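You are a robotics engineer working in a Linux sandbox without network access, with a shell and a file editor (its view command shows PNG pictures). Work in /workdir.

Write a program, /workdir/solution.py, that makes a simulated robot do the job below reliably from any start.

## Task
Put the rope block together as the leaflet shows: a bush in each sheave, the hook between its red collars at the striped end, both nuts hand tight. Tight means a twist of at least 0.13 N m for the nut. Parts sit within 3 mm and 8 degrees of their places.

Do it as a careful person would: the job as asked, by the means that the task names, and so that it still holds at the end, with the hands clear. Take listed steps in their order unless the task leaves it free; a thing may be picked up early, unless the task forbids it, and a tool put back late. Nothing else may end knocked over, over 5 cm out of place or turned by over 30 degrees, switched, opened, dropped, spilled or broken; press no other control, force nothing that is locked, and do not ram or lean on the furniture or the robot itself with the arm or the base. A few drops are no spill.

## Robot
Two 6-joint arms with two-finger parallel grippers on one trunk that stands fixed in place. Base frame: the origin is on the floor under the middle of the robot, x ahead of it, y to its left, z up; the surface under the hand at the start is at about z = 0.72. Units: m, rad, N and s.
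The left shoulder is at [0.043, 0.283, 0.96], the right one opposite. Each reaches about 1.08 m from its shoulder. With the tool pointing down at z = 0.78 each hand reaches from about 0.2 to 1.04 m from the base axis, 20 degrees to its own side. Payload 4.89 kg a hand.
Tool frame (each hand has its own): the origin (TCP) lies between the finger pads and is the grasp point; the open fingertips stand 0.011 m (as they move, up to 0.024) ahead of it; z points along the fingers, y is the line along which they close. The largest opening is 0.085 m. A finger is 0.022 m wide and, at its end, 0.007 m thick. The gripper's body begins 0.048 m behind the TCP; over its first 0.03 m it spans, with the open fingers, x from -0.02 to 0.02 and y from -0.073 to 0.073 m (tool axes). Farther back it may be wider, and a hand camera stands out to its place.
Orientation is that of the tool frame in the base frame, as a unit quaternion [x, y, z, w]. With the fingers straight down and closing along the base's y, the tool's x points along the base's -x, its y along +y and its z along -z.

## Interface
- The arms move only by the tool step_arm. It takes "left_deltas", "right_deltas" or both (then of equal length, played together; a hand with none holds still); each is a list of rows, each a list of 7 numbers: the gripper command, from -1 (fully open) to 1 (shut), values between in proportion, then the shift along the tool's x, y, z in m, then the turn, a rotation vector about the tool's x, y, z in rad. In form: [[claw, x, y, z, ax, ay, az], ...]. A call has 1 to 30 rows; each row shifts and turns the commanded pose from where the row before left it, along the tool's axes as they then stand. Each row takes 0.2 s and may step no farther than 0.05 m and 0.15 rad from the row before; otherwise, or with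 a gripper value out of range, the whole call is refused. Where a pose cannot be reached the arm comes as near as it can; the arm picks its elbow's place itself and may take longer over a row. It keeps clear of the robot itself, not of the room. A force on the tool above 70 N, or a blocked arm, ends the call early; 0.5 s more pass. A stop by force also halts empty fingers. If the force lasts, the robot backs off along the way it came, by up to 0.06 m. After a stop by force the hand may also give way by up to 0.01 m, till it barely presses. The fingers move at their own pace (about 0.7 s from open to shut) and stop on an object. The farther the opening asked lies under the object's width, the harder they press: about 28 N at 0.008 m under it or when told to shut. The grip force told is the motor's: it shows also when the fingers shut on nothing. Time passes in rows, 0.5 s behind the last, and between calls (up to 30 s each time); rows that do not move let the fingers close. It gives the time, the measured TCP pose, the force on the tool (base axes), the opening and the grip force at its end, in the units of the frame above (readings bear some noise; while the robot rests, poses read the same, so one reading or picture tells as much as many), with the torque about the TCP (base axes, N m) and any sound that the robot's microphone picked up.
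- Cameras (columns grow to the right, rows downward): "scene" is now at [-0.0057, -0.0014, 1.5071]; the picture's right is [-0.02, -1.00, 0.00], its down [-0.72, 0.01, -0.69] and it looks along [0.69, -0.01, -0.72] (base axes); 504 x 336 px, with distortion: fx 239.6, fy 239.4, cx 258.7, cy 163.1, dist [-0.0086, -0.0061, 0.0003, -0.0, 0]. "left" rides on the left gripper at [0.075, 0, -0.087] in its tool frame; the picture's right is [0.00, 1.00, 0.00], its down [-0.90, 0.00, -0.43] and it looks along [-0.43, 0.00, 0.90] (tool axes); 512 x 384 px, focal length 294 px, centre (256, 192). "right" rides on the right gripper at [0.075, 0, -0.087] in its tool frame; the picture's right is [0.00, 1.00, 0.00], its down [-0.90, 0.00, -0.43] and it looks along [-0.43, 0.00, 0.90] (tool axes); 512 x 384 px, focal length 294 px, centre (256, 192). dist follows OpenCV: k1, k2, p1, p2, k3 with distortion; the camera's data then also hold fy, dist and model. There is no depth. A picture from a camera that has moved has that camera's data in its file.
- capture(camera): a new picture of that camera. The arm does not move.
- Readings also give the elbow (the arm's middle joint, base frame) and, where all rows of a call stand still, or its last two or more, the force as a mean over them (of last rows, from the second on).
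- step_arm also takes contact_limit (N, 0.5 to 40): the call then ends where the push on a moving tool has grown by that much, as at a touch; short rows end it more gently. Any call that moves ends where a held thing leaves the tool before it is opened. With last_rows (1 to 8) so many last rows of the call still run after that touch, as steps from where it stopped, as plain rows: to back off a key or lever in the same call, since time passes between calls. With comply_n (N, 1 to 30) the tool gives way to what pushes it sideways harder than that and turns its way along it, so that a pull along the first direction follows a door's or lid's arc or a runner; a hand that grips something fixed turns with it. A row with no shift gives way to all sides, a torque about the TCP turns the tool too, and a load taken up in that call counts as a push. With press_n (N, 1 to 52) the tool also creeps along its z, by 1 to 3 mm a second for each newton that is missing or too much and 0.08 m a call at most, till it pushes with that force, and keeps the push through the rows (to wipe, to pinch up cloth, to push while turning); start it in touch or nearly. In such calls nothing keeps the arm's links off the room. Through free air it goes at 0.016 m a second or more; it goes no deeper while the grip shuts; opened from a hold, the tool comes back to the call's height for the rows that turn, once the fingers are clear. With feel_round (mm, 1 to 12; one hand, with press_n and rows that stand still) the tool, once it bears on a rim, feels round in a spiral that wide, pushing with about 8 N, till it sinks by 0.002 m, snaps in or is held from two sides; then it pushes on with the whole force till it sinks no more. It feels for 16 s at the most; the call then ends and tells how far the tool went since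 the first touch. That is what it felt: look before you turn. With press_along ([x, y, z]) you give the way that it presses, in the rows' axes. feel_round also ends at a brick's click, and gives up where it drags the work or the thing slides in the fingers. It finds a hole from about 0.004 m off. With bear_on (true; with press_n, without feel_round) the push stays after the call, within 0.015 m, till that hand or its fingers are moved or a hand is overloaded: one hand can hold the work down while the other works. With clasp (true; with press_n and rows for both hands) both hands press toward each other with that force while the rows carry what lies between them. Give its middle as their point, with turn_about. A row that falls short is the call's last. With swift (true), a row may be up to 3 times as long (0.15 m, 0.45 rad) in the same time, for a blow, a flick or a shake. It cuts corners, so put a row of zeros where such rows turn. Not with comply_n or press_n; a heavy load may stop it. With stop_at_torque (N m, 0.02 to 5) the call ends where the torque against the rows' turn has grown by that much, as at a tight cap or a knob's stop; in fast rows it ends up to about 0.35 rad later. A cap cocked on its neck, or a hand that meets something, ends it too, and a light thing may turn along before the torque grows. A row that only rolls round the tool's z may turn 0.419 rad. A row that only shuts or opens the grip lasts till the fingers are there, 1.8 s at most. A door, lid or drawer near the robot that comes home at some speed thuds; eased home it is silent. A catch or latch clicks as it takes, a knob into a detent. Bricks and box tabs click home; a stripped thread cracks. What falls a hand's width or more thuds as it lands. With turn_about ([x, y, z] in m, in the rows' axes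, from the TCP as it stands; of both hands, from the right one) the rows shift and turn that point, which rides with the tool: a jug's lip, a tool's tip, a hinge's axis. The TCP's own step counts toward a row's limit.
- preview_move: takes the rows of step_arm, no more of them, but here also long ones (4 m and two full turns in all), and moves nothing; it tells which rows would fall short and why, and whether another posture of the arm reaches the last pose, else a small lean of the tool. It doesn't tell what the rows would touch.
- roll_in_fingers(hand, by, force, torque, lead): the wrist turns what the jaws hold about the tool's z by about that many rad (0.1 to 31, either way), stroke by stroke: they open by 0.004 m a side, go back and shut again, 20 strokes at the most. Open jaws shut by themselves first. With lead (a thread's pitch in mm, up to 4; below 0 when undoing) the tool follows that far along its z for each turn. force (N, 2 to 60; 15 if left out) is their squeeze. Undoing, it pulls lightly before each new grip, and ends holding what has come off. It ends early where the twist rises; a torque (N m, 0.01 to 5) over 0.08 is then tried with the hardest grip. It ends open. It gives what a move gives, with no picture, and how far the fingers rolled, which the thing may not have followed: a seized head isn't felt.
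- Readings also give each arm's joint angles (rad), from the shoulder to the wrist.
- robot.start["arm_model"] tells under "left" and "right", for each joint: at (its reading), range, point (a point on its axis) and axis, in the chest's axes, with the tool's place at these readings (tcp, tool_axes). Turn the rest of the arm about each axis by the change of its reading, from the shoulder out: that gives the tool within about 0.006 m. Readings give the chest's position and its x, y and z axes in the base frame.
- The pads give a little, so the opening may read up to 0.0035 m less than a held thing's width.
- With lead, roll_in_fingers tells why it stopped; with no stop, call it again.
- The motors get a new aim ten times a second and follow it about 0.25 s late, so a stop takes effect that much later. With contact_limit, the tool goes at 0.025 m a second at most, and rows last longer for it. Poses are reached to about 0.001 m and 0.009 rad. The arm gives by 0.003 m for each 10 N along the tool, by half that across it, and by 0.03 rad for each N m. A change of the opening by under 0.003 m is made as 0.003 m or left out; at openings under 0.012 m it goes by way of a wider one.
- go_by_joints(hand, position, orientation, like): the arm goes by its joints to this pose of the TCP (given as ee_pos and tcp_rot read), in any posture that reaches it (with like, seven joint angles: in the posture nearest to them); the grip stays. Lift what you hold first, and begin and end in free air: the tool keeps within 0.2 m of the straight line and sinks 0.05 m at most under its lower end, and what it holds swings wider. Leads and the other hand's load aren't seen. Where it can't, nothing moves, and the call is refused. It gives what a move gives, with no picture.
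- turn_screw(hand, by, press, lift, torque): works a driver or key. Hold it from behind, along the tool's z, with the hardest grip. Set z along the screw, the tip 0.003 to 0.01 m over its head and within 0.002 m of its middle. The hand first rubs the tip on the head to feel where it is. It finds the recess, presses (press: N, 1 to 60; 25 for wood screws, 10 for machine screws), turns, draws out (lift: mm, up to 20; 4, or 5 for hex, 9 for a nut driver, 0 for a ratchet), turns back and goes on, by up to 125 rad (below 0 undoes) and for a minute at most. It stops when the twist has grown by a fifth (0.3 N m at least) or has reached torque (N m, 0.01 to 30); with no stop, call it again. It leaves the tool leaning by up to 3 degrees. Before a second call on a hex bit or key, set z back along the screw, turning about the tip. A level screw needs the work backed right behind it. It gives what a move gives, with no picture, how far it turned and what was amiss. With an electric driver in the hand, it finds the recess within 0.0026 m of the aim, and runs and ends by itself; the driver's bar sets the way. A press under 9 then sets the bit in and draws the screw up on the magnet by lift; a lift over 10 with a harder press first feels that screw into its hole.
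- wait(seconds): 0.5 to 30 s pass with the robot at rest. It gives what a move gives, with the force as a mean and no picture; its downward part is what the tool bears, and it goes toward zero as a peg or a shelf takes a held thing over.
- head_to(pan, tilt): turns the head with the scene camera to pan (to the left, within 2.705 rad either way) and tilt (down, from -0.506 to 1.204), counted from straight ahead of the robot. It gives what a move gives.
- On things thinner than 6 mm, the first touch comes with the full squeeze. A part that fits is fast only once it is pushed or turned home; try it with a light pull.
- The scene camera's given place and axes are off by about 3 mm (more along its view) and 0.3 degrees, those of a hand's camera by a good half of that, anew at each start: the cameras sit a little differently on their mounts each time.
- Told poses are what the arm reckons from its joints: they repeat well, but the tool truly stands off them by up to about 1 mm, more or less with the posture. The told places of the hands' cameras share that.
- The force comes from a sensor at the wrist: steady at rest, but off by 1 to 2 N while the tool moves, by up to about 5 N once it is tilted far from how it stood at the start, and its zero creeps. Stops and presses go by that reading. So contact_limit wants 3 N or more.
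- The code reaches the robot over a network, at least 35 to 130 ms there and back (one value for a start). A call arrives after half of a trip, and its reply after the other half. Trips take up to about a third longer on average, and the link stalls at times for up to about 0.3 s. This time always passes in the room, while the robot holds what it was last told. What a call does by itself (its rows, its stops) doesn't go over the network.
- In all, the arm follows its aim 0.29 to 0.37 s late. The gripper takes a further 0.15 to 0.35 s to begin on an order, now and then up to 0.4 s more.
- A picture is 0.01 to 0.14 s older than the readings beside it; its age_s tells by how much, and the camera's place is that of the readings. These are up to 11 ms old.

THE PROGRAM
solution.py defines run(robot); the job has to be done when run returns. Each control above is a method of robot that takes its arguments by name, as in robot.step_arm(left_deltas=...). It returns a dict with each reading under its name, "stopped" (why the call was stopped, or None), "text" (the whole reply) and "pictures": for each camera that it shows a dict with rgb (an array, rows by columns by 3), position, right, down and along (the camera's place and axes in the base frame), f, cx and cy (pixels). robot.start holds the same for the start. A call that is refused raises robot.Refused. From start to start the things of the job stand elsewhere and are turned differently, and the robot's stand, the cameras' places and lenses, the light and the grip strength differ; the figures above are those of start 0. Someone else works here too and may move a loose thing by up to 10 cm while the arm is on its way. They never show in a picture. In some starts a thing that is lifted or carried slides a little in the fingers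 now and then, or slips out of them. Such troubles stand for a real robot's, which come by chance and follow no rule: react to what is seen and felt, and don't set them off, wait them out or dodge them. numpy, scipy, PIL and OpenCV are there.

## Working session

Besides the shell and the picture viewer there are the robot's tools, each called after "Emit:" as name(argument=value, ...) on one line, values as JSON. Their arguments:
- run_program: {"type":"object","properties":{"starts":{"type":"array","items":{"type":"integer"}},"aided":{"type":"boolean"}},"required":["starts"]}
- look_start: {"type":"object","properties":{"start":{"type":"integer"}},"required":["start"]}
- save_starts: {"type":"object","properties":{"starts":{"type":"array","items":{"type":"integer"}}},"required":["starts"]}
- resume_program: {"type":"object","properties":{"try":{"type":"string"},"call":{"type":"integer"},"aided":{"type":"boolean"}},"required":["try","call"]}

Start 0 reads:
t: 0.0
left_ee_pos: [0.6576, 0.2123, 1.0405]
left_tcp_rot: [0.0, 1.0, 0.0, 0.0]
left_wrist_force: [0.0, 0.0, 0.0]
left_torque: [0.0, 0.0, 0.0]
left_finger_gap: 0.0853
left_grasp_force: 0.0
left_joint angles: [0.12, 0.323, 0.0, 1.456, 1.777, 1.571, 0.12]
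left_elbow: [0.1929, 0.3971, 1.363]
right_ee_pos: [0.621, -0.1928, 1.066]
right_tcp_rot: [-0.001, 1.0, 0.001, 0.001]
right_wrist_force: [0.0, 0.0, 0.0]
right_torque: [0.0, 0.0, 0.0]
right_finger_gap: 0.0853
right_grasp_force: 0.1
right_joint angles: [0.161, 0.246, 0.0, 1.491, 1.737, 1.569, 0.161]
right_elbow: [0.1612, -0.3962, 1.372]
chest position: [0.0, 0.0, 0.96]
chest axes: [[1.0, 0.0, 0.0], [0.0, 1.0, 0.0], [0.0, 0.0, 1.0]]
head pan, tilt: [-0.017, 0.808]
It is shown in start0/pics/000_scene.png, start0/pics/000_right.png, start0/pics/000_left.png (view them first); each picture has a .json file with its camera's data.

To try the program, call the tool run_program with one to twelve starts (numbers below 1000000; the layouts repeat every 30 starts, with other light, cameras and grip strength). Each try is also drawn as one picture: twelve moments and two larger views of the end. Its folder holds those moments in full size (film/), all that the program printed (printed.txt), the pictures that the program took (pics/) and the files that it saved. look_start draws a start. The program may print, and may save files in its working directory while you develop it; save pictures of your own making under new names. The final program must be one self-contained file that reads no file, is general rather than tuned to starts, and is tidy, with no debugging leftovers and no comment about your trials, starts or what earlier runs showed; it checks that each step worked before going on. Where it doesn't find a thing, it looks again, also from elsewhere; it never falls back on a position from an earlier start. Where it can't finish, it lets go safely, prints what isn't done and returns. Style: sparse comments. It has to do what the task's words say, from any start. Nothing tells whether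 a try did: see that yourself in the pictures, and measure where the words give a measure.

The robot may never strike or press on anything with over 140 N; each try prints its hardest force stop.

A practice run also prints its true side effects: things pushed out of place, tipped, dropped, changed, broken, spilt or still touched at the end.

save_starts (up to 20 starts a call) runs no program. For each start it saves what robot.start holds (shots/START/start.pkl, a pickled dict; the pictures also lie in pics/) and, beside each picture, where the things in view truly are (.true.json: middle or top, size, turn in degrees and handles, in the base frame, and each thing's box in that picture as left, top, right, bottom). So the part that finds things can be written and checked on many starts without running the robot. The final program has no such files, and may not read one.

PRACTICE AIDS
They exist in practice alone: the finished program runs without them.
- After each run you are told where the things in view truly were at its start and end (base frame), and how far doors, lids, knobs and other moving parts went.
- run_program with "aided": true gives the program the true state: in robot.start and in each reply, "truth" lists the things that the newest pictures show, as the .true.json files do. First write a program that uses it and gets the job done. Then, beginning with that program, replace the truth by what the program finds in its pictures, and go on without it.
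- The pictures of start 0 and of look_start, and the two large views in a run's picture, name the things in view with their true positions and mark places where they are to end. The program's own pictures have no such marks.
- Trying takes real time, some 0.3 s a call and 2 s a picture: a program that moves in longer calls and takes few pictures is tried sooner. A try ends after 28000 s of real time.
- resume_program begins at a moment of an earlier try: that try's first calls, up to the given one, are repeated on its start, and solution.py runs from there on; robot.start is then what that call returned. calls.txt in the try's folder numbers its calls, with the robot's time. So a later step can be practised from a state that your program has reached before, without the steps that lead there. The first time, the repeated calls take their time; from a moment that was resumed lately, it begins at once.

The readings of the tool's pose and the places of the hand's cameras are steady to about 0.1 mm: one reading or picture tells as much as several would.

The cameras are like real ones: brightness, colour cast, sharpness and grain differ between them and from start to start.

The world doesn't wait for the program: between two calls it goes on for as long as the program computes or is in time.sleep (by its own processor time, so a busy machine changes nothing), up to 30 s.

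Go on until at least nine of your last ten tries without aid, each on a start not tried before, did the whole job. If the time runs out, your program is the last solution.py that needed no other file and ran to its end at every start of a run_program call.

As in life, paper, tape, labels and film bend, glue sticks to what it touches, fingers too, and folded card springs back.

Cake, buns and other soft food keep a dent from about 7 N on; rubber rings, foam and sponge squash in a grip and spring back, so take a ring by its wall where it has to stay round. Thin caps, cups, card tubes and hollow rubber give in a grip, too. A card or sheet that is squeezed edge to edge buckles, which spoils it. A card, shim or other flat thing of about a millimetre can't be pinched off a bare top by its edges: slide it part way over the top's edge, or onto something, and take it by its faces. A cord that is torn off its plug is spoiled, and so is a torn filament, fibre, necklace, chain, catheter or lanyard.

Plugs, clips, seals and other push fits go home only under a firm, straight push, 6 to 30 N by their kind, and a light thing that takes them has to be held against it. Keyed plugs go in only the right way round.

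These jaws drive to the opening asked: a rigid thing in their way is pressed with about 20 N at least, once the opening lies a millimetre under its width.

```bash
cd /workdir; ls -laR . | head -50; cat start0/pics/*.json; nproc; free -g; python3 -c "import numpy, scipy, cv2, PIL; print(numpy.__version__, scipy.__version__, cv2.__version__, PIL.__version__)"; python3 --version
```

```text
.:
total 16
drwxr-xr-x  4 agent agent 4096 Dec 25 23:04 .
drwxr-xr-x 22 root  root  4096 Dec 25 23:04 ..
drwxr-xr-x  2 agent agent 4096 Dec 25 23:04 pics
drwxr-xr-x  3 agent agent 4096 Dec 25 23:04 start0

./pics:
total 8
drwxr-xr-x 2 agent agent 4096 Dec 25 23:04 .
drwxr-xr-x 4 agent agent 4096 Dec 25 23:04 ..

./start0:
total 12
drwxr-xr-x 3 agent agent 4096 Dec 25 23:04 .
drwxr-xr-x 4 agent agent 4096 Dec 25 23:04 ..
drwxr-xr-x 2 agent agent 4096 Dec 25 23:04 pics

./start0/pics:
total 828
drwxr-xr-x 2 agent agent   4096 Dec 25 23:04 .
drwxr-xr-x 3 agent agent   4096 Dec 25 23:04 ..
-rw-r--r-- 1 agent agent    191 Jan  1  1970 000_left.json
-rw-r--r-- 1 agent agent 326142 Jan  1  1970 000_left.png
-rw-r--r-- 1 agent agent    196 Jan  1  1970 000_right.json
-rw-r--r-- 1 agent agent 248750 Jan  1  1970 000_right.png
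-rw-r--r-- 1 agent agent    277 Jan  1  1970 000_scene.json
-rw-r--r-- 1 agent agent 247843 Jan  1  1970 000_scene.png
{"position": [0.5816, 0.2114, 1.1282], "right": [0.0002, 1.0, -0.0005], "down": [0.9033, 0.0, 0.429], "along": [0.429, -0.0006, -0.9033], "f": 294.2, "cx": 256.0, "cy": 192.0, "age_s": 0.031}{"position": [0.5463, -0.193, 1.1533], "right": [-0.0002, 1.0, 0.0009], "down": [0.9025, -0.0002, 0.4305], "along": [0.4305, 0.0009, -0.9025], "f": 294.2, "cx": 256.0, "cy": 192.0, "age_s": 0.028}{"position": [-0.0057, -0.0014, 1.5071], "right": [-0.0172, -0.9999, 0.0], "down": [-0.7232, 0.0124, -0.6905], "along": [0.6904, -0.0119, -0.7233], "f": 239.6, "cx": 258.7, "cy": 163.1, "fy": 239.4, "dist": [-0.0086, -0.0061, 0.0003, -0.0, 0], "model": "radial", "age_s": 0.05}2
               total        used        free      shared  buff/cache   available
Mem:               3           0           3           0           0           3
Swap:              0           0           0
2.3.5 1.16.1 4.12.0 12.3.0
Python 3.13.15
```

View /workdir/start0/pics/000_scene.png

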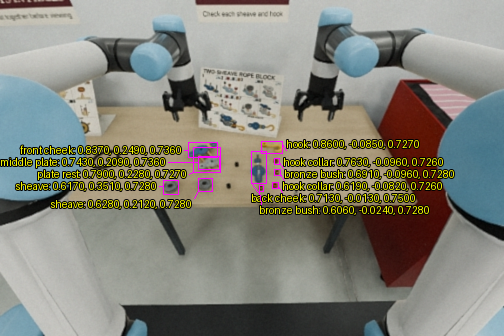

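View /workdir/start0/pics/000_right.png

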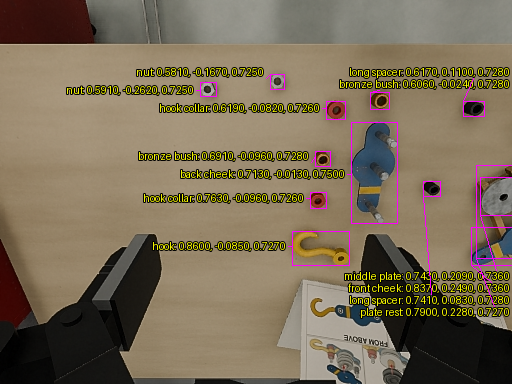

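View /workdir/start0/pics/000_left.png

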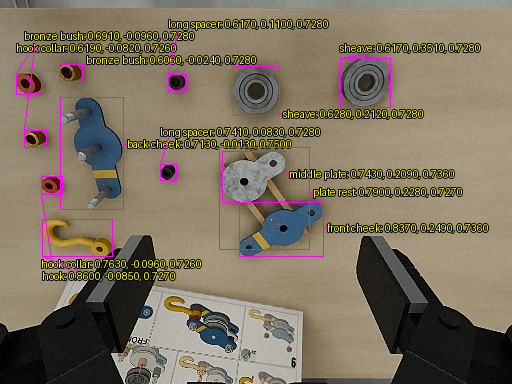

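Emit:
save_starts(starts=[0,1,2,3,4,5,6,7,8,9,10,11,12,13,14,15,16,17,18,19])

```text
shots/0: start.pkl, pics/000_scene.true.json, pics/000_right.true.json, pics/000_left.true.json
shots/1: start.pkl, pics/000_scene.true.json, pics/000_right.true.json, pics/000_left.true.json
shots/2: start.pkl, pics/000_scene.true.json, pics/000_right.true.json, pics/000_left.true.json
shots/3: start.pkl, pics/000_scene.true.json, pics/000_right.true.json, pics/000_left.true.json
shots/4: start.pkl, pics/000_scene.true.json, pics/000_right.true.json, pics/000_left.true.json
shots/5: start.pkl, pics/000_scene.true.json, pics/000_right.true.json, pics/000_left.true.json
shots/6: start.pkl, pics/000_scene.true.json, pics/000_right.true.json, pics/000_left.true.json
shots/7: start.pkl, pics/000_scene.true.json, pics/000_right.true.json, pics/000_left.true.json
shots/8: start.pkl, pics/000_scene.true.json, pics/000_right.true.json, pics/000_left.true.json
shots/9: start.pkl, pics/000_scene.true.json, pics/000_right.true.json, pics/000_left.true.json
shots/10: start.pkl, pics/000_scene.true.json, pics/000_right.true.json, pics/000_left.true.json
shots/11: start.pkl, pics/000_scene.true.json, pics/000_right.true.json, pics/000_left.true.json
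shots/12: start.pkl, pics/000_scene.true.json, pics/000_right.true.json, pics/000_left.true.json
shots/13: start.pkl, pics/000_scene.true.json, pics/000_right.true.json, pics/000_left.true.json
shots/14: start.pkl, pics/000_scene.true.json, pics/000_right.true.json, pics/000_left.true.json
shots/15: start.pkl, pics/000_scene.true.json, pics/000_right.true.json, pics/000_left.true.json
shots/16: start.pkl, pics/000_scene.true.json, pics/000_right.true.json, pics/000_left.true.json
shots/17: start.pkl, pics/000_scene.true.json, pics/000_right.true.json, pics/000_left.true.json
shots/18: start.pkl, pics/000_scene.true.json, pics/000_right.true.json, pics/000_left.true.json
shots/19: start.pkl, pics/000_scene.true.json, pics/000_right.true.json, pics/000_left.true.json
```

Emit:
look_start(start=1)

```text
t: 0.0
left_ee_pos: [0.6474, 0.2158, 1.0019]
left_tcp_rot: [0.001, 1.0, 0.0, -0.001]
left_wrist_force: [0.0, 0.0, 0.0]
left_torque: [0.0, 0.0, 0.0]
left_finger_gap: 0.0851
left_grasp_force: 0.1
left_joint angles: [0.117, 0.321, 0.0, 1.559, 1.878, 1.571, 0.117]
left_elbow: [0.1919, 0.397, 1.3628]
right_ee_pos: [0.6512, -0.3302, 0.9654]
right_tcp_rot: [-0.002, 1.0, -0.003, -0.001]
right_wrist_force: [0.0, 0.0, 0.0]
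right_torque: [0.0, 0.0, 0.0]
right_finger_gap: 0.0851
right_grasp_force: 0.0
right_joint angles: [-0.073, 0.297, 0.0, 1.689, 1.986, 1.576, -0.077]
right_elbow: [0.1851, -0.4221, 1.3661]
chest position: [-0.0, 0.0003, 0.96]
chest axes: [[1.0, 0.0, 0.0], [0.0, 1.0, 0.0], [0.0, 0.0, 1.0]]
head pan, tilt: [0.161, 0.843]
pictures: runs/002_start1/pics/000_scene.png, runs/002_start1/pics/000_right.png, runs/002_start1/pics/000_left.png
```

```bash
cd /workdir; ls -R shots/0 runs; cat shots/0/pics/000_right.true.json; echo; cat shots/0/pics/000_left.true.json; echo; cat shots/0/pics/000_scene.true.json; python3 -c "
import pickle
d=pickle.load(open('shots/0/start.pkl','rb'))
for k,v in d.items():
    if k=='pictures':
        for c,p in v.items():
            print(c,{a:(b.shape if hasattr(b,'shape') and a=='rgb' else b) for a,b in p.items()})
    else: print(k,repr(v))
"
```

```text
runs:
002_start1

runs/002_start1:
pics

runs/002_start1/pics:
000_left.json
000_left.png
000_right.json
000_right.png
000_scene.json
000_scene.png

shots/0:
pics
start.pkl

shots/0/pics:
000_left.json
000_left.png
000_left.true.json
000_right.json
000_right.png
000_right.true.json
000_scene.json
000_scene.png
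000_scene.true.json
{"time_s": 0.0, "things": [{"name": "back cheek", "centre": [0.713, -0.013, 0.75], "size": [0.15, 0.066, 0.06], "yaw": 2.0, "tilt": 0, "foot_top_z": [0.72, 0.78], "box": [351, 122, 397, 223]}, {"name": "middle plate", "centre": [0.743, 0.209, 0.736], "size": [0.1, 0.066, 0.004], "yaw": -56.0, "tilt": 0, "foot_top_z": [0.734, 0.738], "box": [480, 177, 512, 215]}, {"name": "front cheek", "centre": [0.837, 0.249, 0.736], "size": [0.15, 0.066, 0.004], "yaw": -56.0, "tilt": 0, "foot_top_z": [0.734, 0.738], "box": [471, 227, 512, 265]}, {"name": "sheave", "centre": [0.628, 0.212, 0.728], "size": [0.057, 0.057, 0.016], "yaw": 75.0, "tilt": 0, "foot_top_z": [0.72, 0.736]}, {"name": "bronze bush", "centre": [0.606, -0.024, 0.728], "size": [0.019, 0.019, 0.017], "yaw": -109.0, "tilt": 0, "foot_top_z": [0.72, 0.737], "box": [370, 92, 389, 109]}, {"name": "long spacer", "centre": [0.741, 0.083, 0.728], "size": [0.017, 0.018, 0.017], "yaw": -61.0, "tilt": 0, "foot_top_z": [0.72, 0.737], "box": [423, 181, 440, 196]}, {"name": "hook collar", "centre": [0.619, -0.082, 0.726], "size": [0.023, 0.024, 0.012], "yaw": -101.0, "tilt": 0, "foot_top_z": [0.72, 0.732], "box": [326, 101, 345, 119]}, {"name": "sheave", "centre": [0.617, 0.351, 0.728], "size": [0.057, 0.057, 0.016], "yaw": 4.0, "tilt": 0, "foot_top_z": [0.72, 0.736]}, {"name": "bronze bush", "centre": [0.691, -0.096, 0.728], "size": [0.019, 0.019, 0.017], "yaw": -66.0, "tilt": 0, "foot_top_z": [0.72, 0.737], "box": [315, 151, 330, 166]}, {"name": "long spacer", "centre": [0.617, 0.11, 0.728], "size": [0.017, 0.018, 0.017], "yaw": 164.0, "tilt": 0, "foot_top_z": [0.72, 0.737], "box": [463, 101, 484, 116]}, {"name": "hook collar", "centre": [0.763, -0.096, 0.726], "size": [0.023, 0.024, 0.012], "yaw": -94.0, "tilt":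 0, "foot_top_z": [0.72, 0.732], "box": [310, 192, 326, 208]}, {"name": "hook", "centre": [0.86, -0.085, 0.727], "size": [0.112, 0.061, 0.019], "yaw": -114.0, "tilt": 0, "foot_top_z": [0.718, 0.736], "box": [292, 231, 349, 265]}, {"name": "nut", "centre": [0.581, -0.167, 0.725], "size": [0.017, 0.02, 0.011], "yaw": 71.0, "tilt": 0, "foot_top_z": [0.72, 0.731], "box": [270, 74, 284, 89]}, {"name": "nut", "centre": [0.591, -0.262, 0.725], "size": [0.017, 0.02, 0.011], "yaw": -70.0, "tilt": 0, "foot_top_z": [0.72, 0.731], "box": [200, 82, 216, 96]}, {"name": "plate rest", "centre": [0.79, 0.228, 0.727], "size": [0.054, 0.17, 0.014], "yaw": -56.0, "tilt": 0, "foot_top_z": [0.72, 0.734], "box": [476, 165, 512, 258]}]}
{"time_s": 0.0, "things": [{"name": "back cheek", "centre": [0.713, -0.013, 0.75], "size": [0.15, 0.066, 0.06], "yaw": 2.0, "tilt": 0, "foot_top_z": [0.72, 0.78], "box": [60, 97, 123, 209]}, {"name": "middle plate", "centre": [0.743, 0.209, 0.736], "size": [0.1, 0.066, 0.004], "yaw": -56.0, "tilt": 0, "foot_top_z": [0.734, 0.738], "box": [222, 151, 285, 202]}, {"name": "front cheek", "centre": [0.837, 0.249, 0.736], "size": [0.15, 0.066, 0.004], "yaw": -56.0, "tilt": 0, "foot_top_z": [0.734, 0.738], "box": [239, 202, 323, 256]}, {"name": "sheave", "centre": [0.628, 0.212, 0.728], "size": [0.057, 0.057, 0.016], "yaw": 75.0, "tilt": 0, "foot_top_z": [0.72, 0.736], "box": [233, 66, 279, 115]}, {"name": "bronze bush", "centre": [0.606, -0.024, 0.728], "size": [0.019, 0.019, 0.017], "yaw": -109.0, "tilt": 0, "foot_top_z": [0.72, 0.737], "box": [59, 64, 82, 81]}, {"name": "long spacer", "centre": [0.741, 0.083, 0.728], "size": [0.017, 0.018, 0.017], "yaw": -61.0, "tilt": 0, "foot_top_z": [0.72, 0.737], "box": [160, 164, 176, 180]}, {"name": "hook collar", "centre": [0.619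, -0.082, 0.726], "size": [0.023, 0.024, 0.012], "yaw": -101.0, "tilt": 0, "foot_top_z": [0.72, 0.732], "box": [16, 73, 41, 94]}, {"name": "sheave", "centre": [0.617, 0.351, 0.728], "size": [0.057, 0.057, 0.016], "yaw": 4.0, "tilt": 0, "foot_top_z": [0.72, 0.736], "box": [340, 58, 390, 107]}, {"name": "bronze bush", "centre": [0.691, -0.096, 0.728], "size": [0.019, 0.019, 0.017], "yaw": -66.0, "tilt": 0, "foot_top_z": [0.72, 0.737], "box": [24, 130, 46, 147]}, {"name": "long spacer", "centre": [0.617, 0.11, 0.728], "size": [0.017, 0.018, 0.017], "yaw": 164.0, "tilt": 0, "foot_top_z": [0.72, 0.737], "box": [168, 74, 186, 90]}, {"name": "hook collar", "centre": [0.763, -0.096, 0.726], "size": [0.023, 0.024, 0.012], "yaw": -94.0, "tilt": 0, "foot_top_z": [0.72, 0.732], "box": [41, 176, 62, 194]}, {"name": "hook", "centre": [0.86, -0.085, 0.727], "size": [0.112, 0.061, 0.019], "yaw": -114.0, "tilt": 0, "foot_top_z": [0.718, 0.736], "box": [42, 219, 112, 256]}, {"name": "nut", "centre": [0.581, -0.167, 0.725], "size": [0.017, 0.02, 0.011], "yaw": 71.0, "tilt": 0, "foot_top_z": [0.72, 0.731]}, {"name": "nut", "centre": [0.591, -0.262, 0.725], "size": [0.017, 0.02, 0.011], "yaw": -70.0, "tilt": 0, "foot_top_z": [0.72, 0.731]}, {"name": "plate rest", "centre": [0.79, 0.228, 0.727], "size": [0.054, 0.17, 0.014], "yaw": -56.0, "tilt": 0, "foot_top_z": [0.72, 0.734], "box": [219, 147, 309, 249]}]}
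{"time_s": 0.0, "things": [{"name": "back cheek", "centre": [0.713, -0.013, 0.75], "size": [0.15, 0.066, 0.06], "yaw": 2.0, "tilt": 0, "foot_top_z": [0.72, 0.78], "box": [251, 151, 266, 183]}, {"name": "middle plate", "centre": [0.743, 0.209, 0.736], "size": [0.1, 0.066, 0.004], "yaw": -56.0, "tilt": 0, "foot_top_z": [0.734, 0.738], "box": [198, 156, 219, 169]}, {"name": "front cheek", "centre": [0.837, 0.249, 0.736], "size": [0.15, 0.066, 0.004], "yaw": -56.0, "tilt": 0, "foot_top_z": [0.734, 0.738], "box": [188, 142, 217, 157]}, {"name": "sheave", "centre": [0.628, 0.212, 0.728], "size": [0.057, 0.057, 0.016], "yaw": 75.0, "tilt": 0, "foot_top_z": [0.72, 0.736], "box": [198, 178, 212, 191]}, {"name": "bronze bush", "centre": [0.606, -0.024, 0.728], "size": [0.019, 0.019, 0.017], "yaw": -109.0, "tilt": 0, "foot_top_z": [0.72, 0.737], "box": [259, 185, 263, 191]}, {"name": "long spacer", "centre": [0.741, 0.083, 0.728], "size": [0.017, 0.018, 0.017], "yaw": -61.0, "tilt": 0, "foot_top_z": [0.72, 0.737]}, {"name": "hook collar", "centre": [0.619, -0.082, 0.726], "size": [0.023, 0.024, 0.012], "yaw": -101.0, "tilt": 0, "foot_top_z": [0.72, 0.732], "box": [272, 182, 278, 188]}, {"name": "sheave", "centre": [0.617, 0.351, 0.728], "size": [0.057, 0.057, 0.016], "yaw": 4.0, "tilt": 0, "foot_top_z": [0.72, 0.736], "box": [163, 180, 178, 194]}, {"name": "bronze bush", "centre": [0.691, -0.096, 0.728], "size": [0.019, 0.019, 0.017], "yaw": -66.0, "tilt": 0, "foot_top_z": [0.72, 0.737], "box": [274, 169, 280, 175]}, {"name": "long spacer", "centre": [0.617, 0.11, 0.728], "size": [0.017, 0.018, 0.017], "yaw": 164.0, "tilt": 0, "foot_top_z": [0.72, 0.737]}, {"name": "hook collar", "centre": [0.763, -0.096, 0.726], "size": [0.023, 0.024, 0.012], "yaw": -94.0, "tilt": 0, "foot_top_z":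 [0.72, 0.732], "box": [274, 158, 279, 164]}, {"name": "hook", "centre": [0.86, -0.085, 0.727], "size": [0.112, 0.061, 0.019], "yaw": -114.0, "tilt": 0, "foot_top_z": [0.718, 0.736], "box": [261, 141, 282, 153]}, {"name": "nut", "centre": [0.581, -0.167, 0.725], "size": [0.017, 0.02, 0.011], "yaw": 71.0, "tilt": 0, "foot_top_z": [0.72, 0.731]}, {"name": "nut", "centre": [0.591, -0.262, 0.725], "size": [0.017, 0.02, 0.011], "yaw": -70.0, "tilt": 0, "foot_top_z": [0.72, 0.731]}, {"name": "plate rest", "centre": [0.79, 0.228, 0.727], "size": [0.054, 0.17, 0.014], "yaw": -56.0, "tilt": 0, "foot_top_z": [0.72, 0.734], "box": [193, 147, 220, 172]}]}stopped None
text 't: 0.0\nleft_ee_pos: [0.6576, 0.2123, 1.0405]\nleft_tcp_rot: [0.0, 1.0, 0.0, 0.0]\nleft_wrist_force: [0.0, 0.0, 0.0]\nleft_torque: [0.0, 0.0, 0.0]\nleft_finger_gap: 0.0853\nleft_grasp_force: 0.0\nleft_joint angles: [0.12, 0.323, 0.0, 1.456, 1.777, 1.571, 0.12]\nleft_elbow: [0.1929, 0.3971, 1.363]\nright_ee_pos: [0.621, -0.1928, 1.066]\nright_tcp_rot: [-0.001, 1.0, 0.001, 0.001]\nright_wrist_force: [0.0, 0.0, 0.0]\nright_torque: [0.0, 0.0, 0.0]\nright_finger_gap: 0.0853\nright_grasp_force: 0.1\nright_joint angles: [0.161, 0.246, 0.0, 1.491, 1.737, 1.569, 0.161]\nright_elbow: [0.1612, -0.3962, 1.372]\nchest position: [0.0, 0.0, 0.96]\nchest axes: [[1.0, 0.0, 0.0], [0.0, 1.0, 0.0], [0.0, 0.0, 1.0]]\nhead pan, tilt: [-0.017, 0.808]'
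t 0.0
left_ee_pos [0.6576, 0.2123, 1.0405]
left_tcp_rot [0.0, 1.0, 0.0, 0.0]
left_wrist_force [0.0, 0.0, 0.0]
left_torque [0.0, 0.0, 0.0]
left_finger_gap 0.0853
left_grasp_force 0.0
left_joint angles [0.12, 0.323, 0.0, 1.456, 1.777, 1.571, 0.12]
left_elbow [0.1929, 0.3971, 1.363]
right_ee_pos [0.621, -0.1928, 1.066]
right_tcp_rot [-0.001, 1.0, 0.001, 0.001]
right_wrist_force [0.0, 0.0, 0.0]
right_torque [0.0, 0.0, 0.0]
right_finger_gap 0.0853
right_grasp_force 0.1
right_joint angles [0.161, 0.246, 0.0, 1.491, 1.737, 1.569, 0.161]
right_elbow [0.1612, -0.3962, 1.372]
chest position [0.0, 0.0, 0.96]
chest axes [[1.0, 0.0, 0.0], [0.0, 1.0, 0.0], [0.0, 0.0, 1.0]]
head pan, tilt [-0.017, 0.808]
scene {'position': array([-5.7000e-03, -1.4000e-03,  1.5071e+00]), 'right': array([-0.0172, -0.9999,  0.    ]), 'down': array([-0.7232,  0.0124, -0.6905]), 'along': array([ 0.6904, -0.0119, -0.7233]), 'f': 239.6, 'cx': 258.7, 'cy': 163.1, 'fy': 239.4, 'dist': array([-0.0086, -0.0061,  0.0003, -0.    ,  0.    ]), 'model': 'radial', 'age_s': 0.05, 'rgb': (336, 504, 3)}
right {'position': array([ 0.5463, -0.193 ,  1.1533]), 'right': array([-2.e-04,  1.e+00,  9.e-04]), 'down': array([ 9.025e-01, -2.000e-04,  4.305e-01]), 'along': array([ 4.305e-01,  9.000e-04, -9.025e-01]), 'f': 294.2, 'cx': 256.0, 'cy': 192.0, 'age_s': 0.028, 'rgb': (384, 512, 3)}
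left {'position': array([0.5816, 0.2114, 1.1282]), 'right': array([ 2.e-04,  1.e+00, -5.e-04]), 'down': array([0.9033, 0.    , 0.429 ]), 'along': array([ 4.290e-01, -6.000e-04, -9.033e-01]), 'f': 294.2, 'cx': 256.0, 'cy': 192.0, 'age_s': 0.031, 'rgb': (384, 512, 3)}
arm_model {'left': {'at': [0.12078, 0.32201, 0.0, 1.45543, 1.77727, 1.57045, 0.12113], 'range': [[-2.96706, 2.96706], [-1.65806, 1.95477], [0.0, 0.0], [0.03491, 2.86234], [-1.15192, 4.76475], [-2.96706, 2.96706], [-3.05433, 3.05433]], 'point': [[0.06, 0.42, 0.0], [0.0434, 0.283, 0.0], [0.0434, 0.283, 0.0], [0.1927, 0.3968, 0.4031], [0.5736, 0.3506, 0.3227], [0.5583, 0.2245, 0.3227], [0.6575, 0.2125, 0.2227]], 'axis': [[0.0, 0.0, -1.0], [0.1205, 0.9927, 0.0], [0.0, 0.0, 0.0], [0.1205, 0.9927, 0.0], [-0.1205, -0.9927, 0.0], [0.9927, -0.1205, -0.0002], [0.0002, 0.0003, 1.0]], 'slides': [False, False, False, False, False, False, False], 'tcp': [0.6575, 0.2124, 0.0807], 'tool_axes': [[-1.0, -0.0003, 0.0002], [-0.0003, 1.0, -0.0003], [-0.0002, -0.0003, -1.0]]}, 'right': {'at': [0.16144, 0.24557, 0.0, 1.49034, 1.73748, 1.56992, 0.16022], 'range': [[-2.96706, 2.96706], [-1.65806, 1.95477], [0.0, 0.0], [0.03491, 2.86234], [-1.15192, 4.76475], [-2.96706, 2.96706], [-3.05433, 3.05433]], 'point': [[0.06, -0.42, 0.0], [0.0378, -0.2838, 0.0], [0.0378, -0.2838, 0.0], [0.1608, -0.3965, 0.4123], [0.5425, -0.3344, 0.3479], [0.5221, -0.209, 0.3479], [0.6209, -0.1928, 0.248]], 'axis': [[0.0, 0.0, 1.0], [-0.1607, 0.987, 0.0], [0.0, 0.0, 0.0], [-0.1607, 0.987, 0.0], [0.1607, -0.987, 0.0], [-0.987, -0.1607, -0.0017], [0.0015, 0.0012, -1.0]], 'slides': [False, False, False, False, False, False, False], 'tcp': [0.6211, -0.1927, 0.106], 'tool_axes': [[-1.0, -0.0012, -0.0015], [-0.0012, 1.0, 0.0012], [0.0015, 0.0012, -1.0]]}}
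```

View /workdir/runs/002_start1/pics/000_scene.png

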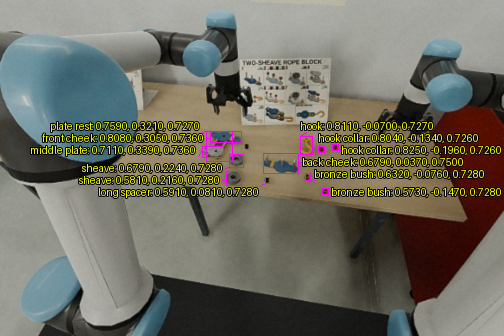

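Emit:
save_starts(starts=[20,21,22,23,24,25,26,27,28,29])

```text
shots/20: start.pkl, pics/000_scene.true.json, pics/000_right.true.json, pics/000_left.true.json
shots/21: start.pkl, pics/000_scene.true.json, pics/000_right.true.json, pics/000_left.true.json
shots/22: start.pkl, pics/000_scene.true.json, pics/000_right.true.json, pics/000_left.true.json
shots/23: start.pkl, pics/000_scene.true.json, pics/000_right.true.json, pics/000_left.true.json
shots/24: start.pkl, pics/000_scene.true.json, pics/000_right.true.json, pics/000_left.true.json
shots/25: start.pkl, pics/000_scene.true.json, pics/000_right.true.json, pics/000_left.true.json
shots/26: start.pkl, pics/000_scene.true.json, pics/000_right.true.json, pics/000_left.true.json
shots/27: start.pkl, pics/000_scene.true.json, pics/000_right.true.json, pics/000_left.true.json
shots/28: start.pkl, pics/000_scene.true.json, pics/000_right.true.json, pics/000_left.true.json
shots/29: start.pkl, pics/000_scene.true.json, pics/000_right.true.json, pics/000_left.true.json
```

```bash
cd /workdir; mkdir -p dev; cat > dev/lay.py <<'E'
import json,glob,pickle
import numpy as np
for s in range(30):
    th={}
    try:
        for c in ['scene','left','right']:
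            for t in json.load(open(f'shots/{s}/pics/000_{c}.true.json'))['things']:
                th[(t['name'],tuple(t['centre']))]=t
    except FileNotFoundError: continue
    d=pickle.load(open(f'shots/{s}/start.pkl','rb'))
    print('==',s,len(th),d['left_ee_pos'],d['right_ee_pos'],d['chest position'])
    if s<6:
      for k,t in sorted(th.items()):
        print('   ',t['name'],t['centre'],t['size'],t['yaw'],t['foot_top_z'])
E
python3 dev/lay.py
python3 -c "
from PIL import Image
ims=[Image.open(f'shots/{s}/pics/000_scene.png') for s in range(12)]
W=Image.new('RGB',(504*3,336*4))
for i,m in enumerate(ims): W.paste(m,(504*(i%3),336*(i//3)))
W.save('dev/m.png')
"
```

```text
== 0 15 [0.6576, 0.2123, 1.0405] [0.621, -0.1928, 1.066] [0.0, 0.0, 0.96]
    back cheek [0.713, -0.013, 0.75] [0.15, 0.066, 0.06] 2.0 [0.72, 0.78]
    bronze bush [0.606, -0.024, 0.728] [0.019, 0.019, 0.017] -109.0 [0.72, 0.737]
    bronze bush [0.691, -0.096, 0.728] [0.019, 0.019, 0.017] -66.0 [0.72, 0.737]
    front cheek [0.837, 0.249, 0.736] [0.15, 0.066, 0.004] -56.0 [0.734, 0.738]
    hook [0.86, -0.085, 0.727] [0.112, 0.061, 0.019] -114.0 [0.718, 0.736]
    hook collar [0.619, -0.082, 0.726] [0.023, 0.024, 0.012] -101.0 [0.72, 0.732]
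    hook collar [0.763, -0.096, 0.726] [0.023, 0.024, 0.012] -94.0 [0.72, 0.732]
    long spacer [0.617, 0.11, 0.728] [0.017, 0.018, 0.017] 164.0 [0.72, 0.737]
    long spacer [0.741, 0.083, 0.728] [0.017, 0.018, 0.017] -61.0 [0.72, 0.737]
    middle plate [0.743, 0.209, 0.736] [0.1, 0.066, 0.004] -56.0 [0.734, 0.738]
    nut [0.581, -0.167, 0.725] [0.017, 0.02, 0.011] 71.0 [0.72, 0.731]
    nut [0.591, -0.262, 0.725] [0.017, 0.02, 0.011] -70.0 [0.72, 0.731]
    plate rest [0.79, 0.228, 0.727] [0.054, 0.17, 0.014] -56.0 [0.72, 0.734]
    sheave [0.617, 0.351, 0.728] [0.057, 0.057, 0.016] 4.0 [0.72, 0.736]
    sheave [0.628, 0.212, 0.728] [0.057, 0.057, 0.016] 75.0 [0.72, 0.736]
== 1 15 [0.6474, 0.2158, 1.0019] [0.6512, -0.3302, 0.9654] [-0.0, 0.0003, 0.96]
    back cheek [0.679, 0.037, 0.75] [0.15, 0.066, 0.06] 83.0 [0.72, 0.78]
    bronze bush [0.573, -0.147, 0.728] [0.019, 0.019, 0.017] -113.0 [0.72, 0.737]
    bronze bush [0.632, -0.076, 0.728] [0.019, 0.019, 0.017] -70.0 [0.72, 0.737]
    front cheek [0.808, 0.305, 0.736] [0.15, 0.066, 0.004] -98.0 [0.734, 0.738]
    hook [0.811, -0.07, 0.727] [0.112, 0.061, 0.019] -179.0 [0.718, 0.736]
    hook collar [0.804, -0.134, 0.726] [0.023, 0.024, 0.012] -69.0 [0.72, 0.732]
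    hook collar [0.825, -0.196, 0.726] [0.023, 0.024, 0.012] -63.0 [0.72, 0.732]
    long spacer [0.591, 0.081, 0.728] [0.017, 0.018, 0.017] -141.0 [0.72, 0.737]
    long spacer [0.766, 0.197, 0.728] [0.017, 0.018, 0.017] -164.0 [0.72, 0.737]
    middle plate [0.711, 0.339, 0.736] [0.1, 0.066, 0.004] -98.0 [0.734, 0.738]
    nut [0.66, -0.158, 0.725] [0.017, 0.02, 0.011] -135.0 [0.72, 0.731]
    nut [0.806, -0.266, 0.725] [0.017, 0.02, 0.011] 2.0 [0.72, 0.731]
    plate rest [0.759, 0.321, 0.727] [0.054, 0.17, 0.014] -98.0 [0.72, 0.734]
    sheave [0.581, 0.216, 0.728] [0.057, 0.057, 0.016] -88.0 [0.72, 0.736]
    sheave [0.679, 0.224, 0.728] [0.057, 0.057, 0.016] 3.0 [0.72, 0.736]
== 2 15 [0.6409, 0.0893, 0.9795] [0.5509, -0.4218, 1.0166] [-0.0002, 0.0002, 0.9599]
    back cheek [0.661, -0.145, 0.75] [0.15, 0.066, 0.06] -5.0 [0.72, 0.78]
    bronze bush [0.603, -0.218, 0.728] [0.019, 0.019, 0.017] -118.0 [0.72, 0.737]
    bronze bush [0.663, -0.257, 0.728] [0.019, 0.019, 0.017] -144.0 [0.72, 0.737]
    front cheek [0.803, 0.131, 0.736] [0.15, 0.066, 0.004] -120.0 [0.734, 0.738]
    hook [0.809, -0.237, 0.727] [0.112, 0.061, 0.019] -86.0 [0.718, 0.736]
    hook collar [0.721, -0.213, 0.726] [0.023, 0.024, 0.012] -89.0 [0.72, 0.732]
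    hook collar [0.738, -0.289, 0.726] [0.023, 0.024, 0.012] -90.0 [0.72, 0.732]
    long spacer [0.631, 0.033, 0.728] [0.017, 0.018, 0.017] -18.0 [0.72, 0.737]
    long spacer [0.711, -0.032, 0.728] [0.017, 0.018, 0.017] 75.0 [0.72, 0.737]
    middle plate [0.727, 0.198, 0.736] [0.1, 0.066, 0.004] -120.0 [0.734, 0.738]
    nut [0.615, -0.305, 0.725] [0.017, 0.02, 0.011] -136.0 [0.72, 0.731]
    nut [0.622, -0.408, 0.725] [0.017, 0.02, 0.011] 90.0 [0.72, 0.731]
    plate rest [0.765, 0.164, 0.727] [0.054, 0.17, 0.014] -120.0 [0.72, 0.734]
    sheave [0.596, 0.097, 0.728] [0.057, 0.057, 0.016] -90.0 [0.72, 0.736]
    sheave [0.629, 0.283, 0.728] [0.057, 0.057, 0.016] -89.0 [0.72, 0.736]
== 3 15 [0.6274, 0.1578, 1.0497] [0.5233, -0.3392, 1.065] [0.0, -0.0001, 0.96]
    back cheek [0.691, -0.163, 0.75] [0.15, 0.066, 0.06] 178.0 [0.72, 0.78]
    bronze bush [0.573, -0.166, 0.728] [0.019, 0.019, 0.017] -81.0 [0.72, 0.737]
    bronze bush [0.736, -0.335, 0.728] [0.019, 0.019, 0.017] -117.0 [0.72, 0.737]
    front cheek [0.816, 0.157, 0.736] [0.15, 0.066, 0.004] -100.0 [0.734, 0.738]
    hook [0.82, -0.291, 0.727] [0.112, 0.061, 0.019] -88.0 [0.718, 0.736]
    hook collar [0.809, -0.169, 0.726] [0.023, 0.024, 0.012] -88.0 [0.72, 0.732]
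    hook collar [0.858, -0.186, 0.726] [0.023, 0.024, 0.012] -78.0 [0.72, 0.732]
    long spacer [0.818, -0.051, 0.728] [0.017, 0.018, 0.017] 1.0 [0.72, 0.737]
    long spacer [0.842, -0.099, 0.728] [0.017, 0.018, 0.017] 128.0 [0.72, 0.737]
    middle plate [0.721, 0.194, 0.736] [0.1, 0.066, 0.004] -100.0 [0.734, 0.738]
    nut [0.584, -0.246, 0.725] [0.017, 0.02, 0.011] 10.0 [0.72, 0.731]
    nut [0.713, -0.236, 0.725] [0.017, 0.02, 0.011] -66.0 [0.72, 0.731]
    plate rest [0.768, 0.175, 0.727] [0.054, 0.17, 0.014] -100.0 [0.72, 0.734]
    sheave [0.613, 0.248, 0.728] [0.057, 0.057, 0.016] -94.0 [0.72, 0.736]
    sheave [0.633, -0.028, 0.728] [0.057, 0.057, 0.016] -62.0 [0.72, 0.736]
== 4 16 [0.5993, 0.1428, 1.028] [0.7185, -0.3464, 0.9837] [0.0001, 0.0, 0.96]
    back cheek [0.683, -0.061, 0.75] [0.15, 0.066, 0.06] -59.0 [0.72, 0.78]
    bronze bush [0.587, -0.146, 0.728] [0.019, 0.019, 0.017] -121.0 [0.72, 0.737]
    bronze bush [0.637, -0.193, 0.728] [0.019, 0.019, 0.017] -71.0 [0.72, 0.737]
    front cheek [0.857, 0.264, 0.736] [0.15, 0.066, 0.004] -101.0 [0.734, 0.738]
    hook [0.814, -0.272, 0.727] [0.112, 0.061, 0.019] 90.0 [0.718, 0.736]
    hook collar [0.683, -0.172, 0.726] [0.023, 0.024, 0.012] -82.0 [0.72, 0.732]
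    hook collar [0.786, -0.157, 0.726] [0.023, 0.024, 0.012] -108.0 [0.72, 0.732]
    leaflet [1.031, -0.066, 0.853] [0.42, 0.193, 0.265] -70.0 [0.72, 0.985]
    long spacer [0.555, -0.191, 0.728] [0.017, 0.018, 0.017] -54.0 [0.72, 0.737]
    long spacer [0.796, 0.082, 0.728] [0.017, 0.018, 0.017] -78.0 [0.72, 0.737]
    middle plate [0.762, 0.302, 0.736] [0.1, 0.066, 0.004] -101.0 [0.734, 0.738]
    nut [0.61, -0.289, 0.725] [0.017, 0.02, 0.011] -57.0 [0.72, 0.731]
    nut [0.643, -0.341, 0.725] [0.017, 0.02, 0.011] -62.0 [0.72, 0.731]
    plate rest [0.809, 0.282, 0.727] [0.054, 0.17, 0.014] -101.0 [0.72, 0.734]
    sheave [0.605, 0.185, 0.728] [0.057, 0.057, 0.016] -103.0 [0.72, 0.736]
    sheave [0.7, 0.169, 0.728] [0.057, 0.057, 0.016] 17.0 [0.72, 0.736]
== 5 15 [0.689, 0.3123, 1.0323] [0.6472, -0.2621, 0.9746] [-0.0, -0.0001, 0.96]
    back cheek [0.669, 0.004, 0.75] [0.15, 0.066, 0.06] 117.0 [0.72, 0.78]
    bronze bush [0.569, -0.205, 0.728] [0.019, 0.019, 0.017] -118.0 [0.72, 0.737]
    bronze bush [0.713, -0.175, 0.728] [0.019, 0.019, 0.017] -105.0 [0.72, 0.737]
    front cheek [0.826, 0.157, 0.736] [0.15, 0.066, 0.004] -88.0 [0.734, 0.738]
    hook [0.8, -0.155, 0.727] [0.112, 0.061, 0.019] -110.0 [0.718, 0.736]
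    hook collar [0.65, -0.151, 0.726] [0.023, 0.024, 0.012] -116.0 [0.72, 0.732]
    hook collar [0.843, -0.011, 0.726] [0.023, 0.024, 0.012] -78.0 [0.72, 0.732]
    long spacer [0.858, 0.042, 0.728] [0.017, 0.018, 0.017] 164.0 [0.72, 0.737]
    long spacer [0.884, -0.169, 0.728] [0.017, 0.018, 0.017] 80.0 [0.72, 0.737]
    middle plate [0.726, 0.173, 0.736] [0.1, 0.066, 0.004] -88.0 [0.734, 0.738]
    nut [0.682, -0.296, 0.725] [0.017, 0.02, 0.011] -118.0 [0.72, 0.731]
    nut [0.751, -0.251, 0.725] [0.017, 0.02, 0.011] -128.0 [0.72, 0.731]
    plate rest [0.776, 0.164, 0.727] [0.054, 0.17, 0.014] -88.0 [0.72, 0.734]
    sheave [0.666, 0.321, 0.728] [0.057, 0.057, 0.016] -82.0 [0.72, 0.736]
    sheave [0.75, 0.304, 0.728] [0.057, 0.057, 0.016] -107.0 [0.72, 0.736]
== 6 15 [0.5303, 0.182, 1.0239] [0.5344, -0.3707, 0.9924] [0.0, -0.0002, 0.9599]
== 7 16 [0.537, 0.1603, 1.054] [0.7281, -0.3194, 0.9888] [-0.0001, 0.0001, 0.9599]
== 8 15 [0.5966, 0.2273, 1.0006] [0.5532, -0.309, 0.9715] [-0.0002, -0.0001, 0.9601]
== 9 15 [0.5136, 0.225, 1.0567] [0.6395, -0.3568, 1.0456] [0.0, -0.0001, 0.9601]
== 10 15 [0.623, 0.1944, 1.0553] [0.6831, -0.4258, 0.9871] [-0.0001, -0.0, 0.96]
== 11 15 [0.5715, 0.3318, 1.0361] [0.5305, -0.1813, 1.0298] [0.0, 0.0001, 0.96]
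== 12 14 [0.5302, 0.3611, 1.0344] [0.6764, -0.1614, 0.9753] [0.0, -0.0001, 0.9601]
== 13 15 [0.5294, 0.1841, 1.0246] [0.5743, -0.232, 1.0086] [-0.0001, 0.0, 0.9601]
== 14 15 [0.5484, 0.1163, 0.9651] [0.524, -0.2931, 1.0397] [-0.0001, 0.0001, 0.9598]
== 15 15 [0.6587, 0.3146, 1.057] [0.5885, -0.2305, 1.0553] [-0.0, -0.0, 0.96]
== 16 15 [0.7251, 0.3344, 0.9895] [0.6119, -0.33, 0.9959] [-0.0001, 0.0001, 0.96]
== 17 15 [0.658, 0.2474, 1.0723] [0.5305, -0.1823, 1.0514] [-0.0001, 0.0002, 0.9599]
== 18 15 [0.5269, 0.1916, 1.042] [0.584, -0.2074, 1.062] [-0.0001, 0.0001, 0.96]
== 19 15 [0.6182, 0.2201, 0.9938] [0.5147, -0.2229, 1.046] [0.0001, -0.0, 0.9602]
== 20 15 [0.5355, 0.166, 1.0638] [0.5796, -0.2361, 0.9735] [-0.0, 0.0, 0.96]
== 21 15 [0.5944, 0.2828, 1.0345] [0.6806, -0.274, 1.0357] [-0.0001, -0.0, 0.96]
== 22 15 [0.6284, 0.1864, 0.9755] [0.6619, -0.3815, 1.0622] [0.0001, 0.0001, 0.96]
== 23 15 [0.5479, 0.2396, 1.0621] [0.5224, -0.2028, 1.0349] [-0.0, -0.0, 0.9598]
== 24 15 [0.5404, 0.148, 1.0549] [0.6796, -0.2967, 1.0628] [0.0001, 0.0001, 0.96]
== 25 16 [0.69, 0.2247, 0.9882] [0.6519, -0.414, 1.0621] [-0.0001, -0.0, 0.9599]
== 26 15 [0.5458, 0.1284, 1.0093] [0.6653, -0.4385, 1.034] [0.0001, 0.0002, 0.9599]
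== 27 15 [0.5812, 0.1409, 1.0243] [0.5758, -0.3059, 1.0644] [-0.0, -0.0, 0.96]
== 28 16 [0.6439, 0.0622, 0.9993] [0.6391, -0.4808, 1.0004] [-0.0001, -0.0001, 0.9598]
== 29 15 [0.5416, 0.2947, 1.0196] [0.6123, -0.1969, 1.0345] [-0.0002, -0.0001, 0.96]
```

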